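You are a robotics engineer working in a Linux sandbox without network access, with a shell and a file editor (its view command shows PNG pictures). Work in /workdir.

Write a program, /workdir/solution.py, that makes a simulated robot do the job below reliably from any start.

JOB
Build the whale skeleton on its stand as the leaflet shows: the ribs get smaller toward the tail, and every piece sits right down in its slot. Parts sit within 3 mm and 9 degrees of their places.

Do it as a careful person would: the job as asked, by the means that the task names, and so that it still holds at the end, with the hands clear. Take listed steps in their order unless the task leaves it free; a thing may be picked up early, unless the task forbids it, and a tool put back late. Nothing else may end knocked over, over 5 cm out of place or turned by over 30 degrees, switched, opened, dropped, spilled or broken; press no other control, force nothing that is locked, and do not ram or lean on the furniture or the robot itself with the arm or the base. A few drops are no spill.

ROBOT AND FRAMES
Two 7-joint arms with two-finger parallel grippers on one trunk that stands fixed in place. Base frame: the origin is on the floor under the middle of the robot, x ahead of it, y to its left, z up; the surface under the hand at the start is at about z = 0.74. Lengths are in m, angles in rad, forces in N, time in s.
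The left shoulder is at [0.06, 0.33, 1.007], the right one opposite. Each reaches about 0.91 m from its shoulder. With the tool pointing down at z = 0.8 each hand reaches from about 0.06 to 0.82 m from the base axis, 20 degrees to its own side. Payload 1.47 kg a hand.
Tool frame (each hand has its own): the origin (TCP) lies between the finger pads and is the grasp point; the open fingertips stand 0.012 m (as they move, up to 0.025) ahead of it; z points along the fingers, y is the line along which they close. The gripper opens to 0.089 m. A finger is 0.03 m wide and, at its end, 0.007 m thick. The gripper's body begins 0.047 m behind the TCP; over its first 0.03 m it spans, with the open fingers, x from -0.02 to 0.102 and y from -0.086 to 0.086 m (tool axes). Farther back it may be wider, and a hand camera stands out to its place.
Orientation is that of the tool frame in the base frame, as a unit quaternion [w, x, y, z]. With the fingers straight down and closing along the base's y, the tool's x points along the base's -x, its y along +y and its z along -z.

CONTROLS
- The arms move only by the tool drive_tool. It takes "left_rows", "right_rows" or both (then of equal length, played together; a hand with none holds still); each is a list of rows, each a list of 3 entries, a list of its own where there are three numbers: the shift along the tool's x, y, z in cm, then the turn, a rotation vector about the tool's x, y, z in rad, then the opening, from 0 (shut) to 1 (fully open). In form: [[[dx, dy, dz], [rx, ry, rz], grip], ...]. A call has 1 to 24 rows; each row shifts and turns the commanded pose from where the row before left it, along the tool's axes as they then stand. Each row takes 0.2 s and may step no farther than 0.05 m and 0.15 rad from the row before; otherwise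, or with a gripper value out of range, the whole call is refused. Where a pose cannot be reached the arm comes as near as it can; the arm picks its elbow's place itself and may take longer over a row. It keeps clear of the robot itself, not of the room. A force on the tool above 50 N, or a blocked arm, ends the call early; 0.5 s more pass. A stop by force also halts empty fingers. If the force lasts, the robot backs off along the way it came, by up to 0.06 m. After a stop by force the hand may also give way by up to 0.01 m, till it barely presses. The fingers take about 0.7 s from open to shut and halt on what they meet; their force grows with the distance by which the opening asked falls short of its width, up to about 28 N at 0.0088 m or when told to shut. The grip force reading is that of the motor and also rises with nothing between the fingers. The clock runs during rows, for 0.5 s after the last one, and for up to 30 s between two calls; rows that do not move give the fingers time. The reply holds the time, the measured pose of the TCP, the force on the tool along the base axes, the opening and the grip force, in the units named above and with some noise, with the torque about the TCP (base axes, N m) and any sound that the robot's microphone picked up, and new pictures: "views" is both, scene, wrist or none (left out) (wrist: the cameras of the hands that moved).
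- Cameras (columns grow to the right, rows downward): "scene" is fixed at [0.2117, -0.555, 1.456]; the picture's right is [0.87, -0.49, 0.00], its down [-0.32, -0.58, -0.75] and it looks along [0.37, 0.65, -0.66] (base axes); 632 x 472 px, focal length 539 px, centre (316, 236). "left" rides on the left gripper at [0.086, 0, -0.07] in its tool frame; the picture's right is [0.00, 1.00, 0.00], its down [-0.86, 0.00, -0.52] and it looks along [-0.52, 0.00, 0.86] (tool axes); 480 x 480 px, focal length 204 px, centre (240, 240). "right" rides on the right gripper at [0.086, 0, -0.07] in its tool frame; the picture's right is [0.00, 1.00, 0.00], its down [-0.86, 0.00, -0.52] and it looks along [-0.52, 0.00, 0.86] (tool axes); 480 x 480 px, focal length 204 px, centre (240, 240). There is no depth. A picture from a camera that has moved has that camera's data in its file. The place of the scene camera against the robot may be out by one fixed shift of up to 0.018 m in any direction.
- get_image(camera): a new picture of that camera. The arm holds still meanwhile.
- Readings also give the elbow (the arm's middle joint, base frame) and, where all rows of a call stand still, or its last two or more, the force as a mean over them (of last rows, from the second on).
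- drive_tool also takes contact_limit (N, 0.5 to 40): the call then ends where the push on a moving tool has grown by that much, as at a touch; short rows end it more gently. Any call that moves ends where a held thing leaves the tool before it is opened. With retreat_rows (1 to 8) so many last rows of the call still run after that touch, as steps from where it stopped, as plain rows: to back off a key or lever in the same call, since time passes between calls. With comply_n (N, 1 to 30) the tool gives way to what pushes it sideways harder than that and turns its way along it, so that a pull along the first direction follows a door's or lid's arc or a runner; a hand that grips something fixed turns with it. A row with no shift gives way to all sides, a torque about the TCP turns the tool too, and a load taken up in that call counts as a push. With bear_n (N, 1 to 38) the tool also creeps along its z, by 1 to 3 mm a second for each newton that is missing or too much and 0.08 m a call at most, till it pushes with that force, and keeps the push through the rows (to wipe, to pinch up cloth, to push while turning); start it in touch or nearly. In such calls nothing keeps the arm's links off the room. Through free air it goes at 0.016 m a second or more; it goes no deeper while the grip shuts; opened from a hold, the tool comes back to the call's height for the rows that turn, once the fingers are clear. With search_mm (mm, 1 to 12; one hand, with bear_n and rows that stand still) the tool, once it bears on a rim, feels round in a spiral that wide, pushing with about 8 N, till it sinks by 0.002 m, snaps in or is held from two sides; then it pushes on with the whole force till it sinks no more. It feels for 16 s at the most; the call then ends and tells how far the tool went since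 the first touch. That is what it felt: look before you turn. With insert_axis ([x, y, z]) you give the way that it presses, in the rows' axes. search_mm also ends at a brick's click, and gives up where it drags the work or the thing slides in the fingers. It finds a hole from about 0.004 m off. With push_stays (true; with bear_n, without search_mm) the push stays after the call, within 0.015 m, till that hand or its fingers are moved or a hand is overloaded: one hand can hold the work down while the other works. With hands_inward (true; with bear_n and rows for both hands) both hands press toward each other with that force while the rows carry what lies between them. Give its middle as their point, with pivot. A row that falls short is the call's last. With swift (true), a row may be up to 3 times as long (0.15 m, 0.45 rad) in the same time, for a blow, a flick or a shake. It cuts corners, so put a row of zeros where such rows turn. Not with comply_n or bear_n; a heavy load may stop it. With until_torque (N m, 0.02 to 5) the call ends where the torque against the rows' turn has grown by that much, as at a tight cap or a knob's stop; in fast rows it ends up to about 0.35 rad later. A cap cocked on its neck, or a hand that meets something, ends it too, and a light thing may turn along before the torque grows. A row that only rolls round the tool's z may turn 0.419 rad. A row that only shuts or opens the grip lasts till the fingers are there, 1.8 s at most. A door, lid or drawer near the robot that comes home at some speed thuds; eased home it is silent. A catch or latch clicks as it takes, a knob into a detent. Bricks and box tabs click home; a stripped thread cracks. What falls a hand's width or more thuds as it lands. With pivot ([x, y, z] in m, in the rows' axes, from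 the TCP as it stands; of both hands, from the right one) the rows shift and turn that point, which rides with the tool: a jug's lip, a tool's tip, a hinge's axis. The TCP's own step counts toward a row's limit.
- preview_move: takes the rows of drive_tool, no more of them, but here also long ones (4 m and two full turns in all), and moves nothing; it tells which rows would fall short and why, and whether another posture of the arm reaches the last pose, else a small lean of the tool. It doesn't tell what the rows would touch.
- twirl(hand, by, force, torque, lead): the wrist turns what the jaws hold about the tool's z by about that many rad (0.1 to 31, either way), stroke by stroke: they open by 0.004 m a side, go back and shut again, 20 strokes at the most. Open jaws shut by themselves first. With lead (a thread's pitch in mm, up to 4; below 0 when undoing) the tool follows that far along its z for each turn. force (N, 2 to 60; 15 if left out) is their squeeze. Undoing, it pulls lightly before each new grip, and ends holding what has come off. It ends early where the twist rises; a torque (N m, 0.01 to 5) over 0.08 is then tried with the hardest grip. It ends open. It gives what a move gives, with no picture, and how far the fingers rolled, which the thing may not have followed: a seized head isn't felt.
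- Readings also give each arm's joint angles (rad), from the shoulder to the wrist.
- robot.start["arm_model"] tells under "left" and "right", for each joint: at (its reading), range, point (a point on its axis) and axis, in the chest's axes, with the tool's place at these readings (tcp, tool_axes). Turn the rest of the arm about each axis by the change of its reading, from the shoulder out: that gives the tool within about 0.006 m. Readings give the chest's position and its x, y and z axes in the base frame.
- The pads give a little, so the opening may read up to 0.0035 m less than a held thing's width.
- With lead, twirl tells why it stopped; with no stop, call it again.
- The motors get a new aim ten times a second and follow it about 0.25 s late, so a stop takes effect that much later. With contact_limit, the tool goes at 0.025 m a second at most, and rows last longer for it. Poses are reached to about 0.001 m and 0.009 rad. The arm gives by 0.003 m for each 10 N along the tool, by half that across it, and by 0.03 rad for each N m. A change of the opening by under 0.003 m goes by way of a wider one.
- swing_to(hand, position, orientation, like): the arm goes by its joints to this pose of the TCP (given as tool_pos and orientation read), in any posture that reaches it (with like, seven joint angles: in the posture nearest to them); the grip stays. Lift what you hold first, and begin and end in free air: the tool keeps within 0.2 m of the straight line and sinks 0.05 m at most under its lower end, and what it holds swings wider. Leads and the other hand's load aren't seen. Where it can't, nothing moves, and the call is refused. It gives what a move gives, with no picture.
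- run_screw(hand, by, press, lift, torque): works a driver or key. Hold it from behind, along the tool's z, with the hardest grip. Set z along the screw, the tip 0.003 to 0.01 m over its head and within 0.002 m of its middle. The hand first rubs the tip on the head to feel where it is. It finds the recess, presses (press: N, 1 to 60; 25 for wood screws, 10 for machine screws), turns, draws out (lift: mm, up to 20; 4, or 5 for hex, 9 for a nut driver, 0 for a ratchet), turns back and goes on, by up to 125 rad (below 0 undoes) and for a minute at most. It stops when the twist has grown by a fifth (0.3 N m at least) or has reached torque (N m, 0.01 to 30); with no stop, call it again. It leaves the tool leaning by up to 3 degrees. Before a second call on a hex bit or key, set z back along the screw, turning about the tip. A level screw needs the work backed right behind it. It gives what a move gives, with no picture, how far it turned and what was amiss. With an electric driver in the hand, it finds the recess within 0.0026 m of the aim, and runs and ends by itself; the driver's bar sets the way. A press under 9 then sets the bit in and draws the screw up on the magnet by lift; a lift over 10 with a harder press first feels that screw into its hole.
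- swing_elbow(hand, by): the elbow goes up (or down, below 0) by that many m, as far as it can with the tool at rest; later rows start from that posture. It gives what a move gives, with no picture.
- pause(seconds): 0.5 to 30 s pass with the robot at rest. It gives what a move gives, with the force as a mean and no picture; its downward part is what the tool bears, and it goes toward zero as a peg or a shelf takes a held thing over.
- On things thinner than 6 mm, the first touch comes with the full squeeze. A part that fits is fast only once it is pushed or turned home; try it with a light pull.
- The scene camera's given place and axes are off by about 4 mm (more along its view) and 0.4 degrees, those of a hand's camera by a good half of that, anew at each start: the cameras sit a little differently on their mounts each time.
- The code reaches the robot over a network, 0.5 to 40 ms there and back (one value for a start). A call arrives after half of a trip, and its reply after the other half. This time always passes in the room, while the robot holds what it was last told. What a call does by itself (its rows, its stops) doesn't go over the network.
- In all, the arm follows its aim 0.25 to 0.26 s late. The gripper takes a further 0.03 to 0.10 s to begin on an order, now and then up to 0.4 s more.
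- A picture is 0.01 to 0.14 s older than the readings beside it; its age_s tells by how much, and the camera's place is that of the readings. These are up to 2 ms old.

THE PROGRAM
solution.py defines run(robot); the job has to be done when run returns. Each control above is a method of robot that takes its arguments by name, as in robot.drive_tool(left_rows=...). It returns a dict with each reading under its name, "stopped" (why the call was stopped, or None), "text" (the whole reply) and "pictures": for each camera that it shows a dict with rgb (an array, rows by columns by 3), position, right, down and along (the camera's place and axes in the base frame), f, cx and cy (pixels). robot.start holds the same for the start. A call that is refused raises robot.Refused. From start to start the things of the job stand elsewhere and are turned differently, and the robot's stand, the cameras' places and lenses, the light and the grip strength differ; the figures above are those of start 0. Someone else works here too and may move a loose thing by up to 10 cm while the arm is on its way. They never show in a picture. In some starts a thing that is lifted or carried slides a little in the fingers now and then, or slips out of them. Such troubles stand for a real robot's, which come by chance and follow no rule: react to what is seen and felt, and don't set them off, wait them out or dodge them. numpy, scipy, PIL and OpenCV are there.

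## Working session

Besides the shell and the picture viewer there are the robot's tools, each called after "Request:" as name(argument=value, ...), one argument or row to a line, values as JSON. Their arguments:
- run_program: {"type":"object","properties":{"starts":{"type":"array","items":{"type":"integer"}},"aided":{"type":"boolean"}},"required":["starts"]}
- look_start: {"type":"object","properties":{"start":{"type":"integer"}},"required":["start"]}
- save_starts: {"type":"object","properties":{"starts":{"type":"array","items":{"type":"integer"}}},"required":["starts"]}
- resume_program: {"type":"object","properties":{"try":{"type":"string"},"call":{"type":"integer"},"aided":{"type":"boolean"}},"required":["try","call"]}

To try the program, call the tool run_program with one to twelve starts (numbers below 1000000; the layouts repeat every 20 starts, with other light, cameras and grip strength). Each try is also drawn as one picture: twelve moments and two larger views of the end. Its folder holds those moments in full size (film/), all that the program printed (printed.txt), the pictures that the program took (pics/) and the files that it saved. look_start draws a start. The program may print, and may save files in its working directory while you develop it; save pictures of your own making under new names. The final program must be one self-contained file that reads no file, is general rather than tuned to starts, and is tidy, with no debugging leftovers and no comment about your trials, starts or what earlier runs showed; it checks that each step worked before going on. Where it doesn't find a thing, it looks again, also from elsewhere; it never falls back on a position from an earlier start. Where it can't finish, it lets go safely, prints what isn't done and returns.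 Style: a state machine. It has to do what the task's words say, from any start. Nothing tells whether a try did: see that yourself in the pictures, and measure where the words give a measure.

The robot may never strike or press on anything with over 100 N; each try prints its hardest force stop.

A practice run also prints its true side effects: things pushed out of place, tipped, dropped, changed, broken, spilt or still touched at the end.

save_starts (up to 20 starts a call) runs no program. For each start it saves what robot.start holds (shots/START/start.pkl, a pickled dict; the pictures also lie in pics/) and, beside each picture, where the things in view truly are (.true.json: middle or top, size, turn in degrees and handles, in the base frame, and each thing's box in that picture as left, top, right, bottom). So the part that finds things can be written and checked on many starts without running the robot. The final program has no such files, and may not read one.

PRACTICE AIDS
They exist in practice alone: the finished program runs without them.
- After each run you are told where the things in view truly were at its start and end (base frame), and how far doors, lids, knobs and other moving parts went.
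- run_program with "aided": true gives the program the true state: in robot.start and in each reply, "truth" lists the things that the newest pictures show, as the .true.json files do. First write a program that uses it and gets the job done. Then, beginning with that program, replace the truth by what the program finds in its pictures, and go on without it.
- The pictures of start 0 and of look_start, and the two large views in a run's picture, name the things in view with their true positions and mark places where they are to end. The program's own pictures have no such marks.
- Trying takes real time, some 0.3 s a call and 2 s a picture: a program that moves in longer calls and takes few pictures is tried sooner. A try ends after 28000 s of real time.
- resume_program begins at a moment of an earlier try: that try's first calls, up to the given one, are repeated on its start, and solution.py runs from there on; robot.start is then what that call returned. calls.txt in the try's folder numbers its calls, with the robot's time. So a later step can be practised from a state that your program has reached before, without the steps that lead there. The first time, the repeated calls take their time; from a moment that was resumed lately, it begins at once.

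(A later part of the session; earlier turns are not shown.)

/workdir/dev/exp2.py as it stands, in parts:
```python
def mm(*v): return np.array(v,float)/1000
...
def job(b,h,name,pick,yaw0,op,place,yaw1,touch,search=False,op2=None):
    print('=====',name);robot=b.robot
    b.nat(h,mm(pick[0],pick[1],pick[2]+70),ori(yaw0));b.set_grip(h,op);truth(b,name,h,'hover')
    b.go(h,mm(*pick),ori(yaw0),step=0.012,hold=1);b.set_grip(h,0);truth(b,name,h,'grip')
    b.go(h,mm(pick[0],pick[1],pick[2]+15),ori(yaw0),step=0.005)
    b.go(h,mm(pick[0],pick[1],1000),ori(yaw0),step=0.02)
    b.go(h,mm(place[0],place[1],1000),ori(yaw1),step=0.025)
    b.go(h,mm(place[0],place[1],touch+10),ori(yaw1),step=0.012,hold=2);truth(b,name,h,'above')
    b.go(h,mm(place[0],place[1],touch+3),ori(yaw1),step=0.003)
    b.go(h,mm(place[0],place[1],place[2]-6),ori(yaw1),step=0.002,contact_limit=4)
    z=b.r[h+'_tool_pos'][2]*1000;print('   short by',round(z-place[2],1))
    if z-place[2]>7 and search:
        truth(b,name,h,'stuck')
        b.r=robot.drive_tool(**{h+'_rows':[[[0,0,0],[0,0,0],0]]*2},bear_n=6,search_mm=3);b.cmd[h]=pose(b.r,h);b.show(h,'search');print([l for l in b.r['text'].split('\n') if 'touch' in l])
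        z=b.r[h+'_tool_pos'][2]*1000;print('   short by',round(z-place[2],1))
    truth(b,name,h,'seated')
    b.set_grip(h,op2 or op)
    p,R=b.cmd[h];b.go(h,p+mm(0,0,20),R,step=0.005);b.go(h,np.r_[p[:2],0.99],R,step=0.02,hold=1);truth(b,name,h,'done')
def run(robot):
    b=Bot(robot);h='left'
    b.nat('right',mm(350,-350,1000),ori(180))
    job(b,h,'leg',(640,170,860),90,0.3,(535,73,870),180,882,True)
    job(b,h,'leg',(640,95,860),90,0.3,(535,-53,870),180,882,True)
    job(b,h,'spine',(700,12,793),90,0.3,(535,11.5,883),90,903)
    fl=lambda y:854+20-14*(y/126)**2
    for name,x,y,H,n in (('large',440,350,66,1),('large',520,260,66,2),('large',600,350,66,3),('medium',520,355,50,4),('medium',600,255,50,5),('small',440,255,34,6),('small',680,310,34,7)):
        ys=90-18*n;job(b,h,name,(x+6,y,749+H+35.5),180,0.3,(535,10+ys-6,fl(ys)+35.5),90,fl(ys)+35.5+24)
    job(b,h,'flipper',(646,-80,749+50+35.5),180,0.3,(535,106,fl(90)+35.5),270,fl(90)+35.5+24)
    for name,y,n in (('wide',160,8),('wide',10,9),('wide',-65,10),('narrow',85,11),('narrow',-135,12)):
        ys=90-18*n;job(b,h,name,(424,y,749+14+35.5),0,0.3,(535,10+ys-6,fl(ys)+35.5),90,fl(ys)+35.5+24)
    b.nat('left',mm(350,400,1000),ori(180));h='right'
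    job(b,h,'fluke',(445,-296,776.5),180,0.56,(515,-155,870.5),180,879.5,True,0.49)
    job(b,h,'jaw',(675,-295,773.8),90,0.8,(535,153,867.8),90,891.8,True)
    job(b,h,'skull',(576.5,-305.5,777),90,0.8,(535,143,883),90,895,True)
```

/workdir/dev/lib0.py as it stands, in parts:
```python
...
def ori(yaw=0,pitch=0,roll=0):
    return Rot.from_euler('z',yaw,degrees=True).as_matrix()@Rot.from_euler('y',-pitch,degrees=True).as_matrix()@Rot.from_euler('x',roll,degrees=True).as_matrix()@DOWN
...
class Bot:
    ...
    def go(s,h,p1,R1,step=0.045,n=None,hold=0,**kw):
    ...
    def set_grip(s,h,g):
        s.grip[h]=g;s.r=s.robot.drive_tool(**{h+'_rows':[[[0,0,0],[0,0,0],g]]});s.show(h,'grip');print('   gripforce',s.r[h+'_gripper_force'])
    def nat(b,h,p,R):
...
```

```bash
cd /workdir; sed 's/ q \[[^]]*\]//' runs/010_start4/printed.txt | cut -c1-165 | head -66
```

```text
swing right t 3.5 p [ 0.3494 -0.3501  1.0001] err [-0.6 -0.1  0.1] deg [-0.23 -0.23 -0.11] F [-0.3, 0.4, -0.6] w 0.0889 
===== leg
swing left t 6.5 p [0.6401 0.1698 0.9306] err [ 0.1 -0.2  0.6] deg [-0.   -0.16 -0.16] F [-0.2, 0.0, -0.2] w 0.0887 
grip left t 8.5 p [0.64   0.1702 0.9299] err [ 0.   0.2 -0.1] deg [-0.   -0.16 -0.16] F [1.2, 0.6, -0.7] w 0.0268 
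   gripforce 0.0
   T hover stand leg [0.64, 0.17, 0.807] -90.0 0 [0.749, 0.864]
go left t 10.4 p [0.6402 0.1702 0.86  ] err [0.2 0.2 0. ] deg [-0.   -0.16 -0.16] F [0.2, -0.9, -0.1] w 0.0268 
grip left t 11.5 p [0.6402 0.1702 0.8599] err [ 0.2  0.2 -0.1] deg [-0.   -0.16 -0.16] F [-0.4, 0.0, 0.0] w 0.0047 
   gripforce 23.0
   T grip stand leg [0.64, 0.17, 0.807] -90.0 0 [0.749, 0.864]
go left t 12.9 p [0.6405 0.1701 0.8749] err [ 0.5  0.1 -0.1] deg [-0.   -0.16 -0.16] F [-0.3, 0.8, -0.1] w 0.0047 
go left t 14.8 p [0.639  0.1704 1.0007] err [-1.   0.4  0.7] deg [ 0.    0.   -0.16] F [0.9, 0.2, -1.1] w 0.0047 
go left t 17.7 p [0.5358 0.0728 1.0003] err [ 0.8 -0.2  0.3] deg [0. 0. 0.] F [-0.4, 0.1, -0.1] w 0.0047 
go left t 20.4 p [0.5349 0.0719 0.8935] err [-0.1 -1.1  1.5] deg [-0.   -0.11 -0.11] F [0.1, 0.2, -1.2] w 0.0047 
   T above stand leg [0.535, 0.072, 0.84] 0.0 0 [0.783, 0.898]
go left t 21.5 p [0.5345 0.0719 0.8859] err [-0.5 -1.1  0.9] deg [-0.   -0.11 -0.11] F [1.4, -0.5, 0.1] w 0.0047 
go left t 24.2 p [0.535  0.0733 0.8697] err [0.  0.3 5.7] deg [-0.   -0.11 -0.11] F [-0.2, -0.4, 0.1] w 0.0047 stopped in row 11 (left hand): the force on the tool c
   short by -0.3
   T seated stand leg [0.535, 0.073, 0.817] 0.0 0 [0.759, 0.874]
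grip left t 25.3 p [0.535  0.0733 0.8697] err [0. 0. 0.] deg [0. 0. 0.] F [-0.4, 0.6, 0.7] w 0.0269 
   gripforce 0.1
go left t 26.8 p [0.5345 0.0738 0.89  ] err [-0.5  0.5  0.3] deg [-0.11  0.   -0.  ] F [0.0, -0.4, 0.7] w 0.0269 
go left t 28.7 p [0.5351 0.0725 0.9905] err [ 0.1 -0.8  0.5] deg [-0.11  0.   -0.  ] F [-0.4, -0.3, -0.1] w 0.0269 
   T done stand leg [0.535, 0.073, 0.817] 0.0 0 [0.759, 0.874]
===== leg
swing left t 31.4 p [0.6394 0.0951 0.9301] err [-0.6  0.1  0.1] deg [-0.32  0.16  0.16] F [0.1, -0.2, 0.9] w 0.0269 
grip left t 32.1 p [0.6395 0.0952 0.9301] err [-0.5  0.2  0.1] deg [-0.24  0.24  0.16] F [0.7, 0.4, 0.2] w 0.0269 
   gripforce 0.1
   T hover stand leg [0.64, 0.095, 0.807] -90.0 0 [0.749, 0.864]
go left t 34.0 p [0.6406 0.094  0.8597] err [ 0.6 -1.  -0.3] deg [-0.24  0.24  0.16] F [-0.6, -0.2, -0.5] w 0.0269 
grip left t 35.1 p [0.6404 0.0949 0.8596] err [ 0.4 -0.1 -0.4] deg [-0.24  0.24  0.16] F [-0.6, 0.4, 0.9] w 0.0053 
   gripforce 22.8
   T grip stand leg [0.64, 0.095, 0.807] -90.0 0 [0.749, 0.865]
go left t 36.4 p [0.6403 0.0952 0.8755] err [0.3 0.2 0.5] deg [-0.24  0.24  0.16] F [0.9, 0.2, -0.4] w 0.0053 
go left t 38.4 p [0.6404 0.0941 1.0007] err [ 0.4 -0.9  0.7] deg [-0.16  0.32  0.16] F [0.4, -0.2, -0.8] w 0.0053 
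go left t 41.3 p [ 0.535  -0.0524  0.9997] err [ 0.   0.6 -0.3] deg [-0.11  0.11 -0.34] F [-0.4, -0.1, 0.3] w 0.0053 
go left t 44.0 p [ 0.5348 -0.0522  0.8918] err [-0.2  0.8 -0.2] deg [-0.11  0.11  0.23] F [0.5, 0.3, -0.2] w 0.0047 
   T above stand leg [0.534, -0.052, 0.839] 0.0 0 [0.781, 0.897]
go left t 45.1 p [ 0.5349 -0.0524  0.8851] err [-0.1  0.6  0.1] deg [-0.11  0.11  0.23] F [0.0, -0.2, 0.0] w 0.0047 
go left t 47.9 p [ 0.5353 -0.053   0.8697] err [0.3 0.  5.7] deg [-0.11  0.11  0.23] F [0.9, 0.0, 0.3] w 0.0047 stopped in row 11 (left hand): the force on the tool 
   short by -0.3
   T seated stand leg [0.535, -0.053, 0.817] 0.0 0 [0.759, 0.875]
grip left t 48.9 p [ 0.5353 -0.053   0.8696] err [ 0.   0.  -0.1] deg [0. 0. 0.] F [-1.5, -0.6, 0.4] w 0.0271 
   gripforce 0.0
go left t 50.4 p [ 0.5353 -0.0526  0.8895] err [ 0.   0.4 -0.2] deg [0. 0. 0.] F [0.2, 1.3, 0.2] w 0.0271 
go left t 52.3 p [ 0.5341 -0.0522  0.9899] err [-1.2  0.8 -0.1] deg [0. 0. 0.] F [-0.1, 0.5, 0.8] w 0.0271 
   T done stand leg [0.535, -0.053, 0.817] 0.0 0 [0.759, 0.874]
===== spine
swing left t 55.0 p [0.7002 0.0117 0.8639] err [ 0.2 -0.3  0.9] deg [-0.16  0.   -0.32] F [0.6, -0.1, 0.9] w 0.0271 
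grip left t 55.7 p [0.7    0.0118 0.8633] err [ 0.  -0.2  0.3] deg [ 0.    0.   -0.16] F [0.5, -0.4, -0.6] w 0.0271 
   gripforce 0.1
   T hover whale spine [0.7, 0.015, 0.771] -90.0 0 [0.749, 0.794]
go left t 57.6 p [0.699  0.0123 0.7934] err [-1.   0.3  0.4] deg [ 0.    0.   -0.16] F [-1.0, 0.3, 0.2] w 0.0271 
grip left t 58.8 p [0.6994 0.0124 0.7932] err [-0.6  0.4  0.2] deg [ 0.    0.   -0.16] F [0.3, -0.2, 0.0] w 0.0053 
   gripforce 23.2
   T grip whale spine [0.7, 0.015, 0.772] -90.0 0 [0.749, 0.794]
go left t 60.1 p [0.7001 0.0127 0.8088] err [0.1 0.7 0.8] deg [ 0.    0.16 -0.16] F [-0.2, 0.3, 0.0] w 0.0048 
go left t 61.6 p [0.6985 0.0133 0.8845] err [  -1.5    1.3 -115.5] deg [ 0.    0.   -0.16] F [0.6, -0.7, -0.1] w 0.0048 
go left t 63.6 p [0.5338 0.0125 0.8847] err [  -1.2    1.  -115.3] deg [-0.   -0.16 -0.16] F [1.7, 0.4, 0.7] w 0.0048 
go left t 66.1 p [0.5479 0.0122 0.8141] err [ 12.9   0.7 -98.9] deg [-0.65 -2.11  0.16] F [15.1, 1.2, 18.2] w 0.0053 
   T above whale spine [0.549, 0.014, 0.793] -90.0 2 [0.771, 0.816]
go left t 67.2 p [0.5475 0.0116 0.8078] err [ 12.5   0.1 -98.2] deg [-0.73 -1.86  0.16] F [16.3, -0.2, 15.6] w 0.0046 
go left t 68.3 p [0.5473 0.0116 0.8052] err [ 12.3   0.1 -71.8] deg [-0.65 -1.78  0.16] F [0.3, 0.0, -1.4] w 0.0046 stopped in row 3 (left hand): the force on the to
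   short by -77.8
   T seated whale spine [0.548, 0.014, 0.795] -90.0 2 [0.773, 0.818]
grip left t 69.2 p [0.5473 0.0115 0.8052] err [ 0.  -0.1  0. ] deg [0. 0. 0.] F [-1.1, 0.1, 0.2] w 0.0268 
```

```bash
cd /workdir; python - <<'E'
s=open('dev/exp2.py').read()
s=s.replace("    b.go(h,mm(pick[0],pick[1],1000),ori(yaw0),step=0.02)\n","    b.go(h,mm(pick[0],pick[1],pick[2]+50),ori(yaw0),step=0.02)\n    b.go(h,mm(min(pick[0],650),pick[1],1000),ori(yaw0),step=0.02)\n")
s=s.replace("""    b.nat('right',mm(350,-350,1000),ori(180))
    job(b,h,'leg',(640,170,860),90,0.3,(535,73,870),180,882,True)
    job(b,h,'leg',(640,95,860),90,0.3,(535,-53,870),180,882,True)
""","")
s=s.replace("    b.nat(h,mm(pick[0],pick[1],pick[2]+70),ori(yaw0));b.set_grip(h,op);","    b.nat(h,mm(min(pick[0],620),pick[1],990),ori(yaw0));b.grip[h]=op;b.go(h,mm(pick[0],pick[1],pick[2]+70),ori(yaw0),step=0.02,hold=1);")
open('dev/exp2.py','w').write(s)
E
cat dev/lib0.py dev/kin0.py dev/exp2.py > solution.py; sed -n 28,40p runs/010_start4/calls.txt
```

```text
28 41.3 s drive_tool
29 44.0 s drive_tool
30 44.0 s get_image
31 45.1 s drive_tool
32 47.9 s drive_tool
33 47.9 s get_image
34 48.9 s drive_tool
35 50.4 s drive_tool
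36 52.3 s drive_tool
37 52.3 s get_image
38 55.0 s swing_to
39 55.7 s drive_tool
40 55.7 s get_image
```

Request:
resume_program(
  try="010_start4",
  call=36,
  aided=true,
)

```text
start 4: the program crashed; ended at 252 s after 153 calls; force stops 0; side effects: none; picture: runs/011_start4/film.png
truly, at the start (base frame, m): stand leg middle [0.64, 0.17, 0.807], turned -90.0 degrees; stand leg middle [0.64, 0.095, 0.807], turned -90.0 degrees; whale spine middle [0.7, 0.015, 0.771], turned -90.0 degrees; flipper piece middle [0.64, -0.08, 0.787], turned -90.0 degrees; large rib middle [0.44, 0.35, 0.797], turned -90.0 degrees; large rib middle [0.52, 0.26, 0.797], turned -90.0 degrees; large rib middle [0.6, 0.35, 0.797], turned -90.0 degrees; medium rib middle [0.52, 0.355, 0.789], turned -90.0 degrees; medium rib middle [0.6, 0.255, 0.789], turned -90.0 degrees; small rib middle [0.44, 0.255, 0.781], turned -90.0 degrees; small rib middle [0.68, 0.31, 0.781], turned -90.0 degrees; wide tail bone middle [0.43, 0.16, 0.772], turned -90.0 degrees; wide tail bone middle [0.43, 0.01, 0.772], turned -90.0 degrees; wide tail bone middle [0.43, -0.065, 0.772], turned -90.0 degrees; narrow tail bone middle [0.43, 0.085, 0.768], turned -90.0 degrees; narrow tail bone middle [0.43, -0.135, 0.768], turned -90.0 degrees
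truly, at the end (base frame, m): stand leg middle [0.535, 0.073, 0.817], turned 0.0 degrees; stand leg middle [0.535, -0.053, 0.817], turned 0.0 degrees; whale spine middle [0.535, 0.015, 0.861], turned -90.0 degrees; flipper piece middle [0.64, -0.08, 0.787], turned -90.0 degrees; large rib middle [0.536, 0.082, 0.851], turned -180.0 degrees; large rib middle [0.536, 0.064, 0.853], turned -180.0 degrees; large rib middle [0.536, 0.046, 0.855], turned -180.0 degrees; medium rib middle [0.535, 0.028, 0.863], turned -180.0 degrees; medium rib middle [0.535, 0.01, 0.864], turned 180.0 degrees; small rib middle [0.535, -0.008, 0.871], turned -180.0 degrees; small rib middle [0.535, -0.026, 0.871], turned 180.0 degrees; wide tail bone middle [0.43, 0.16, 0.772], turned -90.0 degrees; wide tail bone middle [0.43, 0.01, 0.772], turned -90.0 degrees; wide tail bone middle [0.43, -0.065, 0.772], turned -90.0 degrees; narrow tail bone middle [0.43, 0.085, 0.768], turned -90.0 degrees; narrow tail bone middle [0.43, -0.135, 0.768], turned -90.0 degrees
74] deg [ 0.16 -0.    0.  ] F [-0.3, 0.0, 0.6] w 0.012 q [ 0.36  0.48  0.37  1.51 -0.18  1.18 -0.81] 
go left t 247.8 p [ 0.5357 -0.0324  0.9134] err [ 0.7  -0.4  11.04] deg [ 0.16 -0.    0.  ] F [0.8, 0.3, 0.5] w 0.012 q [ 0.36  0.5   0.37  1.55 -0.2   1.13 -0.8 ] stopped in row 15 (left hand): the force on the tool changed by as much as was asked; the commanded pose now lies on the row's line, as far along as the tool got
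   short by 5.0
   T seated small rib [0.536, -0.026, 0.871] -180.0 1 [0.839, 0.903]
   T seated whale spine [0.536, 0.014, 0.861] -90.0 0 [0.839, 0.884]
grip left t 248.7 p [ 0.5357 -0.0324  0.9132] err [ 0.   0.  -0.2] deg [0. 0. 0.] F [0.4, 0.5, 1.2] w 0.0272 q [ 0.36  0.5   0.37  1.55 -0.2   1.13 -0.8 ] 
   gripforce 0.1
go left t 250.2 p [ 0.5351 -0.032   0.9326] err [-0.6  0.4 -0.8] deg [0. 0. 0.] F [-1.2, 0.3, -0.2] w 0.0272 q [ 0.36  0.48  0.37  1.52 -0.19  1.17 -0.8 ] 
go left t 251.5 p [ 0.5351 -0.0313  0.9894] err [-0.6  1.1 -0.6] deg [0. 0. 0.] F [-0.4, -0.4, 0.0] w 0.0272 q [ 0.37  0.46  0.38  1.4  -0.17  1.32 -0.82] 
   T done small rib [0.535, -0.026, 0.871] 180.0 0 [0.839, 0.903]
   T done whale spine [0.535, 0.015, 0.861] -90.0 0 [0.839, 0.884]
===== flipper
Traceback (most recent call last):
  File "solution.py", line 129, in run
    job(b,h,'flipper',(646,-80,749+50+35.5),180,0.3,(535,106,fl(90)+35.5),270,fl(90)+35.5+24)
    ~~~^^^^^^^^^^^^^^^^^^^^^^^^^^^^^^^^^^^^^^^^^^^^^^^^^^^^^^^^^^^^^^^^^^^^^^^^^^^^^^^^^^^^^^
  File "solution.py", line 106, in job
    b.nat(h,mm(min(pick[0],620),pick[1],990),ori(yaw0));b.grip[h]=op;b.go(h,mm(pick[0],pick[1],pick[2]+70),ori(yaw0),step=0.02,hold=1);truth(b,name,h,'hover')
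    ~~~~~^^^^^^^^^^^^^^^^^^^^^^^^^^^^^^^^^^^^^^^^^^^^^^
  File "solution.py", line 70, in nat
    b.swing(h,p,R,like=best[0])
    ~~~~~~~^^^^^^^^^^^^^^^^^^^^
  File "solution.py", line 41, in swing
    s.r=s.robot.swing_to(hand=h,position=list(map(float,p)),orientation=quat(R),**kw)
        ~~~~~~~~~~~~~~~~^^^^^^^^^^^^^^^^^^^^^^^^^^^^^^^^^^^^^^^^^^^^^^^^^^^^^^^^^^^^^
Refused: it found no way there; nothing moved
```

```bash
cd /workdir; sed 's/ q \[[^]]*\]//' runs/011_start4/printed.txt | grep "=====\|T grip\|T above\|T seated\|T done\|short\|stopped" | cut -c1-130; sed -n 145,153p runs/011_start4/calls.txt
```

```text
===== spine
   T grip whale spine [0.7, 0.015, 0.772] -90.0 0 [0.749, 0.794]
   T above whale spine [0.534, 0.014, 0.892] -90.0 0 [0.868, 0.915]
go left t 73.7 p [0.5347 0.011  0.8822] err [-0.3 -0.5  5.2] deg [-0.24  0.08  0.  ] F [-0.3, 0.7, 1.1] w 0.0047 stopped in row 15
   short by -0.8
   T seated whale spine [0.535, 0.014, 0.861] -90.0 0 [0.839, 0.884]
   T done whale spine [0.535, 0.015, 0.861] -90.0 0 [0.839, 0.884]
===== large
   T grip large rib [0.44, 0.35, 0.797] -90.0 0 [0.749, 0.845]
   T grip whale spine [0.535, 0.015, 0.861] -90.0 0 [0.839, 0.884]
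   T above large rib [0.535, 0.08, 0.885] -180.0 0 [0.837, 0.934]
   T above whale spine [0.535, 0.015, 0.861] -90.0 0 [0.839, 0.884]
go left t 98.2 p [0.5358 0.0755 0.9051] err [ 0.8  -0.5   6.17] deg [-0.24  0.08  0.32] F [0.2, 0.8, 1.4] w 0.0119 stopped in row 
   short by 0.2
   T seated large rib [0.536, 0.081, 0.851] -180.0 0 [0.803, 0.899]
   T seated whale spine [0.535, 0.014, 0.861] -90.0 0 [0.839, 0.884]
   T done large rib [0.535, 0.082, 0.851] -180.0 0 [0.803, 0.899]
   T done whale spine [0.535, 0.015, 0.861] -90.0 0 [0.839, 0.884]
===== large
   T grip large rib [0.52, 0.26, 0.797] -90.0 0 [0.749, 0.845]
   T grip whale spine [0.535, 0.015, 0.861] -90.0 0 [0.839, 0.884]
   T above large rib [0.535, 0.065, 0.887] -180.0 0 [0.839, 0.935]
   T above whale spine [0.535, 0.015, 0.861] -90.0 0 [0.839, 0.884]
go left t 122.5 p [0.5352 0.0573 0.9059] err [ 0.2  -0.7   4.97] deg [ 0.08 -0.08  0.16] F [-0.7, 0.4, 0.8] w 0.0122 stopped in ro
   short by -1.0
   T seated large rib [0.535, 0.064, 0.853] -180.0 0 [0.805, 0.901]
   T seated whale spine [0.535, 0.014, 0.861] -90.0 0 [0.839, 0.884]
   T done large rib [0.535, 0.064, 0.853] -180.0 0 [0.805, 0.901]
   T done whale spine [0.535, 0.015, 0.861] -90.0 0 [0.839, 0.884]
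===== large
   T grip large rib [0.6, 0.351, 0.797] -90.0 0 [0.749, 0.846]
   T grip whale spine [0.535, 0.015, 0.861] -90.0 0 [0.839, 0.884]
   T above large rib [0.534, 0.046, 0.888] -180.0 0 [0.84, 0.937]
   T above whale spine [0.535, 0.015, 0.861] -90.0 0 [0.839, 0.884]
go left t 148.3 p [0.5357 0.0397 0.9083] err [ 0.7  -0.3   5.94] deg [ 0.16 -0.    0.16] F [-0.1, -0.2, -0.2] w 0.012 stopped in r
   short by -0.1
   T seated large rib [0.536, 0.045, 0.855] -180.0 0 [0.806, 0.903]
   T seated whale spine [0.535, 0.014, 0.861] -90.0 0 [0.839, 0.884]
   T done large rib [0.535, 0.046, 0.855] -180.0 0 [0.807, 0.903]
   T done whale spine [0.535, 0.015, 0.861] -90.0 0 [0.839, 0.884]
===== medium
   T grip medium rib [0.52, 0.355, 0.789] -90.0 0 [0.749, 0.829]
   T grip whale spine [0.535, 0.015, 0.861] -90.0 0 [0.839, 0.884]
   T above medium rib [0.536, 0.028, 0.898] -180.0 0 [0.858, 0.938]
   T above whale spine [0.535, 0.015, 0.861] -90.0 0 [0.839, 0.884]
go left t 173.2 p [0.5355 0.0215 0.9087] err [ 0.5  -0.5   5.49] deg [ 0.08 -0.08  0.16] F [0.0, -0.2, 1.0] w 0.0119 stopped in ro
   short by -0.5
   T seated medium rib [0.536, 0.028, 0.864] -180.0 0 [0.823, 0.904]
   T seated whale spine [0.536, 0.014, 0.861] -90.0 0 [0.839, 0.884]
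   T done medium rib [0.535, 0.028, 0.863] -180.0 0 [0.823, 0.903]
   T done whale spine [0.535, 0.015, 0.861] -90.0 0 [0.839, 0.884]
===== medium
   T grip medium rib [0.6, 0.255, 0.789] -90.0 0 [0.749, 0.829]
   T grip whale spine [0.535, 0.015, 0.861] -90.0 0 [0.839, 0.884]
   T above medium rib [0.535, 0.009, 0.899] -180.0 1 [0.859, 0.939]
   T above whale spine [0.535, 0.015, 0.861] -90.0 0 [0.839, 0.884]
go left t 198.2 p [0.5355 0.0033 0.9084] err [ 0.5 -0.7  4.9] deg [ 0.16 -0.    0.  ] F [-0.3, 0.2, 0.6] w 0.0118 stopped in row 1
   short by -1.1
   T seated medium rib [0.535, 0.009, 0.864] -180.0 1 [0.824, 0.904]
   T seated whale spine [0.535, 0.014, 0.861] -90.0 0 [0.839, 0.884]
   T done medium rib [0.535, 0.01, 0.864] 180.0 0 [0.824, 0.904]
   T done whale spine [0.535, 0.015, 0.861] -90.0 0 [0.839, 0.884]
===== small
   T grip small rib [0.44, 0.255, 0.781] -90.0 0 [0.749, 0.813]
   T grip whale spine [0.535, 0.015, 0.861] -90.0 0 [0.839, 0.884]
   T above small rib [0.535, -0.007, 0.902] -180.0 0 [0.87, 0.934]
   T above whale spine [0.535, 0.015, 0.861] -90.0 0 [0.839, 0.884]
go left t 222.8 p [ 0.535  -0.0145  0.9131] err [ 0.   -0.5   9.89] deg [-0.   -0.16  0.16] F [-0.2, 0.4, -0.5] w 0.0122 stopped i
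   short by 3.9
   T seated small rib [0.535, -0.009, 0.871] -180.0 0 [0.839, 0.904]
   T seated whale spine [0.535, 0.014, 0.861] -90.0 0 [0.839, 0.884]
   T done small rib [0.535, -0.008, 0.871] -180.0 0 [0.839, 0.904]
   T done whale spine [0.535, 0.015, 0.861] -90.0 0 [0.839, 0.884]
===== small
   T grip small rib [0.68, 0.309, 0.782] -90.0 1 [0.749, 0.814]
   T grip whale spine [0.535, 0.015, 0.861] -90.0 0 [0.839, 0.884]
   T above small rib [0.534, -0.027, 0.9] -180.0 1 [0.868, 0.932]
   T above whale spine [0.535, 0.015, 0.861] -90.0 0 [0.839, 0.884]
go left t 247.8 p [ 0.5357 -0.0324  0.9134] err [ 0.7  -0.4  11.04] deg [ 0.16 -0.    0.  ] F [0.8, 0.3, 0.5] w 0.012 stopped in r
   short by 5.0
   T seated small rib [0.536, -0.026, 0.871] -180.0 1 [0.839, 0.903]
   T seated whale spine [0.536, 0.014, 0.861] -90.0 0 [0.839, 0.884]
   T done small rib [0.535, -0.026, 0.871] 180.0 0 [0.839, 0.903]
   T done whale spine [0.535, 0.015, 0.861] -90.0 0 [0.839, 0.884]
===== flipper
145 198.2 s drive_tool
146 198.2 s get_image
147 199.1 s drive_tool
148 200.6 s drive_tool
149 202.1 s drive_tool
150 202.1 s get_image
151 204.1 s swing_to
152 206.0 s drive_tool
153 206.0 s get_image
```

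```bash
cd /workdir; grep -n "" runs/011_start4/calls.txt | tail -5; python - <<'E'
s=open('dev/exp2.py').read()
s=s.replace("    job(b,h,'spine',(700,12,793),90,0.3,(535,11.5,883),90,903)\n","")
s=s.replace("('large',440,350,66,1),('large',520,260,66,2),('large',600,350,66,3),('medium',520,355,50,4),('medium',600,255,50,5),('small',440,255,34,6),('small',680,310,34,7)","")
s=s.replace("    b.nat(h,mm(min(pick[0],620),pick[1],990),ori(yaw0));","    try: b.nat(h,mm(min(pick[0],600),pick[1],990),ori(yaw0))\n    except robot.Refused: print('refused');b.go(h,mm(min(pick[0],600),pick[1],990),ori(yaw0))\n    ")
s=s.replace("    job(b,h,'flipper',(646,-80,749+50+35.5),180,0.3,(535,106,fl(90)+35.5),270,fl(90)+35.5+24)","    b.nat('left',mm(350,400,1000),ori(180))\n    job(b,'right','flipper',(646,-80,749+50+35.5),180,0.3,(535,106,fl(90)+35.5),270,fl(90)+35.5+24)\n    b.nat('right',mm(350,-400,1000),ori(180))")
open('dev/exp2.py','w').write(s)
E
cat dev/lib0.py dev/kin0.py dev/exp2.py > solution.py
```

```text
184:184 247.8 s get_image
185:185 248.7 s drive_tool
186:186 250.2 s drive_tool
187:187 251.5 s drive_tool
188:188 251.5 s get_image
```

Request:
resume_program(
  try="011_start4",
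  call=187,
  aided=true,
)

```text
start 4: the program ran to its end; ended at 495 s after 174 calls; force stops 0; side effects: none; picture: runs/012_start4/film.png
truly, at the start (base frame, m): stand leg middle [0.64, 0.17, 0.807], turned -90.0 degrees; stand leg middle [0.64, 0.095, 0.807], turned -90.0 degrees; whale spine middle [0.7, 0.015, 0.771], turned -90.0 degrees; flipper piece middle [0.64, -0.08, 0.787], turned -90.0 degrees; large rib middle [0.44, 0.35, 0.797], turned -90.0 degrees; large rib middle [0.52, 0.26, 0.797], turned -90.0 degrees; large rib middle [0.6, 0.35, 0.797], turned -90.0 degrees; medium rib middle [0.52, 0.355, 0.789], turned -90.0 degrees; medium rib middle [0.6, 0.255, 0.789], turned -90.0 degrees; small rib middle [0.44, 0.255, 0.781], turned -90.0 degrees; small rib middle [0.68, 0.31, 0.781], turned -90.0 degrees; wide tail bone middle [0.43, 0.16, 0.772], turned -90.0 degrees; wide tail bone middle [0.43, 0.01, 0.772], turned -90.0 degrees; wide tail bone middle [0.43, -0.065, 0.772], turned -90.0 degrees; narrow tail bone middle [0.43, 0.085, 0.768], turned -90.0 degrees; narrow tail bone middle [0.43, -0.135, 0.768], turned -90.0 degrees
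truly, at the end (base frame, m): stand leg middle [0.535, 0.076, 0.817], turned 0.0 degrees; stand leg middle [0.535, -0.053, 0.817], turned 0.0 degrees; whale spine middle [0.536, 0.02, 0.865], turned -90.0 degrees; flipper piece middle [0.536, 0.105, 0.853], turned 0.0 degrees; large rib middle [0.536, 0.087, 0.851], turned 180.0 degrees; large rib middle [0.536, 0.069, 0.854], turned 180.0 degrees; large rib middle [0.536, 0.051, 0.856], turned -180.0 degrees; medium rib middle [0.536, 0.034, 0.866], turned 180.0 degrees; medium rib middle [0.536, 0.016, 0.868], turned 180.0 degrees; small rib middle [0.536, -0.002, 0.876], turned 180.0 degrees; small rib middle [0.536, -0.02, 0.877], turned 180.0 degrees; wide tail bone middle [0.535, -0.037, 0.887], turned 0.0 degrees; wide tail bone middle [0.444, -0.02, 0.758], turned -64.0 degrees; wide tail bone middle [0.535, -0.073, 0.885], turned 0.0 degrees; narrow tail bone middle [0.535, -0.092, 0.879], turned 0.0 degrees; narrow tail bone middle [0.535, -0.11, 0.876], turned 0.0 degrees
t 471.8 p [ 0.5771 -0.3045  0.8473] err [0.6 1.  0.3] deg [0.   0.16 0.32] F [0.5, -0.5, 0.4] w 0.0706 q [ 0.09  0.31 -0.04  2.01  0.02  0.83  1.6 ] 
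   T hover whale spine [0.535, 0.02, 0.865] -90.0 4 [0.831, 0.899]
go right t 473.8 p [ 0.5754 -0.3063  0.7771] err [-1.1 -0.8  0.1] deg [0.   0.16 0.32] F [0.4, -0.2, -0.3] w 0.0706 q [ 0.05  0.44 -0.    2.06  0.    0.65  1.61] 
grip right t 475.4 p [ 0.5754 -0.3063  0.7773] err [-1.1 -0.8  0.3] deg [ 0.    0.16 -0.16] F [-0.6, 0.1, 0.0] w 0.0539 q [ 0.05  0.44 -0.01  2.06  0.    0.65  1.62] 
   gripforce 23.7
   T grip whale spine [0.535, 0.02, 0.865] -90.0 4 [0.831, 0.899]
go right t 476.7 p [ 0.5765 -0.306   0.7914] err [ 0.  -0.5 -0.6] deg [ 0.    0.16 -0.16] F [0.1, 0.7, 0.6] w 0.0539 q [ 0.05  0.41 -0.01  2.05  0.    0.68  1.62] 
go right t 477.8 p [ 0.5768 -0.3059  0.8263] err [ 0.3 -0.4 -0.7] deg [ 0.    0.16 -0.16] F [0.5, 0.1, 0.5] w 0.0539 q [ 0.06  0.34 -0.01  2.03  0.    0.77  1.62] 
go right t 480.1 p [ 0.5757 -0.3064  1.0007] err [-0.8 -0.9  0.7] deg [ 0.    0.16 -0.16] F [0.7, -0.3, 0.1] w 0.0539 q [ 0.06  0.14 -0.02  1.78  0.    1.23  1.62] 
go right t 484.5 p [0.5347 0.1436 0.9999] err [-0.3  0.6 -0.1] deg [ 0.    0.16 -0.16] F [-0.1, -0.2, -0.8] w 0.0539 q [ 0.71  0.85  0.19  0.7  -0.14  1.6   2.4 ] 
go right t 487.0 p [0.5345 0.1433 0.9057] err [-0.5  0.3  0.7] deg [ 0.    0.16 -0.16] F [-0.3, 0.1, -1.3] w 0.0539 q [ 0.65  0.79  0.22  1.08 -0.17  1.29  2.43] 
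   T above whale spine [0.535, 0.02, 0.865] -90.0 4 [0.831, 0.899]
go right t 488.2 p [0.5346 0.1431 0.8977] err [-0.4  0.1 -0.3] deg [ 0.    0.16 -0.16] F [-0.5, 0.7, -0.6] w 0.0539 q [ 0.65  0.8   0.22  1.09 -0.17  1.27  2.44] 
go right t 490.9 p [0.5344 0.1434 0.8762] err [-0.6  0.4 -0.8] deg [ 0.    0.16 -0.16] F [0.2, 0.4, 0.3] w 0.0539 q [ 0.65  0.81  0.22  1.13 -0.17  1.21  2.44] 
   short by -6.8
   T seated whale spine [0.536, 0.022, 0.876] -90.0 14 [0.807, 0.944]
grip right t 491.8 p [0.5344 0.1434 0.8763] err [-0.6  0.4 -0.7] deg [ 0.    0.16 -0.16] F [0.0, -0.4, 0.2] w 0.0707 q [ 0.65  0.81  0.22  1.13 -0.17  1.21  2.44] 
   gripforce 0.2
go right t 493.3 p [0.5348 0.1432 0.8968] err [-0.2  0.2 -0.2] deg [ 0.    0.16 -0.16] F [-0.7, 0.2, 0.1] w 0.0707 q [ 0.66  0.8   0.22  1.1  -0.16  1.26  2.43] 
go right t 495.0 p [0.5344 0.143  0.9901] err [-0.6  0.   0.1] deg [ 0.    0.   -0.16] F [0.5, 0.6, -0.1] w 0.0707 q [ 0.7   0.82  0.2   0.78 -0.15  1.55  2.41] 
   T done whale spine [0.536, 0.02, 0.865] -90.0 4 [0.831, 0.899]
```

```bash
cd /workdir; sed 's/ q \[[^]]*\]//' runs/012_start4/printed.txt | grep "=====\|T above\|T seated\|T done\|short\|stopped\|search\|touch\|refus\|T stuck" | cut -c1-150
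```

```text
===== flipper
   T above flipper piece [0.535, 0.1, 0.884] 0.0 1 [0.846, 0.922]
   T above whale spine [0.535, 0.015, 0.861] -90.0 0 [0.839, 0.884]
go right t 274.5 p [0.5354 0.1073 0.903 ] err [0.4  1.3  6.64] deg [-0.   -0.16  0.08] F [0.1, 0.6, 1.6] w 0.0121 stopped in row 17 (right hand): the 
   short by 0.6
   T seated flipper piece [0.535, 0.099, 0.85] 0.0 6 [0.812, 0.888]
   T seated whale spine [0.536, 0.015, 0.871] -90.0 10 [0.817, 0.925]
   T done flipper piece [0.535, 0.1, 0.854] 0.0 0 [0.816, 0.892]
   T done whale spine [0.535, 0.015, 0.861] -90.0 0 [0.839, 0.884]
===== wide
   T above wide tail bone [0.534, -0.044, 0.915] 0.0 0 [0.891, 0.938]
   T above whale spine [0.535, 0.015, 0.861] -90.0 0 [0.839, 0.884]
go left t 304.0 p [ 0.536  -0.0504  0.9062] err [ 1.   -0.4   5.27] deg [ 0.08  0.08 -0.32] F [0.4, -0.4, 0.4] w 0.0118 stopped in row 17 (left hand):
   short by -0.7
   T seated wide tail bone [0.536, -0.044, 0.88] 0.0 0 [0.857, 0.903]
   T seated whale spine [0.536, 0.015, 0.861] -90.0 0 [0.839, 0.884]
   T done wide tail bone [0.536, -0.044, 0.88] 0.0 0 [0.857, 0.903]
   T done whale spine [0.535, 0.015, 0.861] -90.0 0 [0.839, 0.884]
===== wide
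go left t 322.3 p [ 0.4901 -0.0369  0.9996] err [-44.9  31.1  -0.4] deg [  0.08   0.08 -37.02] F [0.5, -0.2, -0.9] w 0.0001 stopped in row 9 (left han
   T above wide tail bone [0.536, -0.044, 0.88] 0.0 0 [0.857, 0.903]
   T above whale spine [0.535, 0.015, 0.861] -90.0 0 [0.839, 0.884]
go left t 329.8 p [ 0.5343 -0.0677  0.9043] err [-0.7   0.3   5.37] deg [ 0.16  0.32 -0.16] F [-0.6, 0.3, 1.2] w 0.0001 stopped in row 17 (left hand):
   short by -0.6
   T seated wide tail bone [0.535, -0.044, 0.88] 0.0 0 [0.857, 0.903]
   T seated whale spine [0.535, 0.015, 0.861] -90.0 0 [0.839, 0.884]
   T done wide tail bone [0.535, -0.044, 0.88] 0.0 0 [0.857, 0.903]
   T done whale spine [0.535, 0.015, 0.861] -90.0 0 [0.839, 0.884]
===== wide
   T above wide tail bone [0.536, -0.08, 0.907] 0.0 0 [0.884, 0.931]
   T above whale spine [0.535, 0.015, 0.861] -90.0 0 [0.839, 0.884]
go left t 355.6 p [ 0.5357 -0.0866  0.9031] err [ 0.7  -0.6   6.74] deg [-0.16  0.   -0.08] F [0.0, 0.1, 2.0] w 0.012 stopped in row 17 (left hand): t
   short by 0.7
   T seated wide tail bone [0.536, -0.08, 0.875] 0.0 0 [0.852, 0.898]
   T seated whale spine [0.535, 0.015, 0.862] -90.0 1 [0.837, 0.887]
   T done wide tail bone [0.536, -0.08, 0.875] 0.0 0 [0.852, 0.899]
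   T done whale spine [0.535, 0.015, 0.861] -90.0 0 [0.839, 0.884]
===== narrow
   T above narrow tail bone [0.535, -0.097, 0.904] 0.0 1 [0.884, 0.923]
   T above whale spine [0.535, 0.015, 0.861] -90.0 0 [0.839, 0.884]
   short by -4.9
   T seated narrow tail bone [0.535, -0.098, 0.865] 0.0 1 [0.846, 0.884]
   T seated whale spine [0.535, 0.016, 0.866] -90.0 4 [0.83, 0.903]
   T done narrow tail bone [0.535, -0.098, 0.868] 0.0 0 [0.849, 0.887]
   T done whale spine [0.535, 0.015, 0.861] -90.0 0 [0.839, 0.884]
===== narrow
   T above narrow tail bone [0.534, -0.116, 0.897] 0.0 0 [0.878, 0.916]
   T above whale spine [0.535, 0.015, 0.861] -90.0 0 [0.839, 0.884]
   short by -5.8
   T seated narrow tail bone [0.535, -0.116, 0.859] 0.0 0 [0.84, 0.878]
   T seated whale spine [0.535, 0.014, 0.867] -90.0 5 [0.828, 0.907]
   T done narrow tail bone [0.535, -0.098, 0.868] 0.0 0 [0.849, 0.887]
   T done whale spine [0.535, 0.015, 0.861] -90.0 0 [0.839, 0.884]
===== fluke
   T above whale spine [0.535, 0.015, 0.861] -90.0 0 [0.839, 0.884]
   short by -6.0
   T seated whale spine [0.536, 0.013, 0.872] -91.0 9 [0.82, 0.925]
   T done whale spine [0.535, 0.015, 0.861] -90.0 0 [0.839, 0.884]
===== jaw
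   T above whale spine [0.535, 0.015, 0.861] -90.0 0 [0.839, 0.884]
go right t 462.9 p [0.5334 0.154  0.8667] err [-1.6  1.   4.9] deg [ 0.16 -0.   -0.16] F [0.2, -0.1, 1.2] w 0.0558 stopped in row 17 (right hand): the
   short by -1.1
   T seated whale spine [0.535, 0.026, 0.884] -90.0 22 [0.791, 0.976]
   T done whale spine [0.535, 0.02, 0.865] -90.0 4 [0.831, 0.899]
===== skull
   T above whale spine [0.535, 0.02, 0.865] -90.0 4 [0.831, 0.899]
   short by -6.8
   T seated whale spine [0.536, 0.022, 0.876] -90.0 14 [0.807, 0.944]
   T done whale spine [0.536, 0.02, 0.865] -90.0 4 [0.831, 0.899]
```

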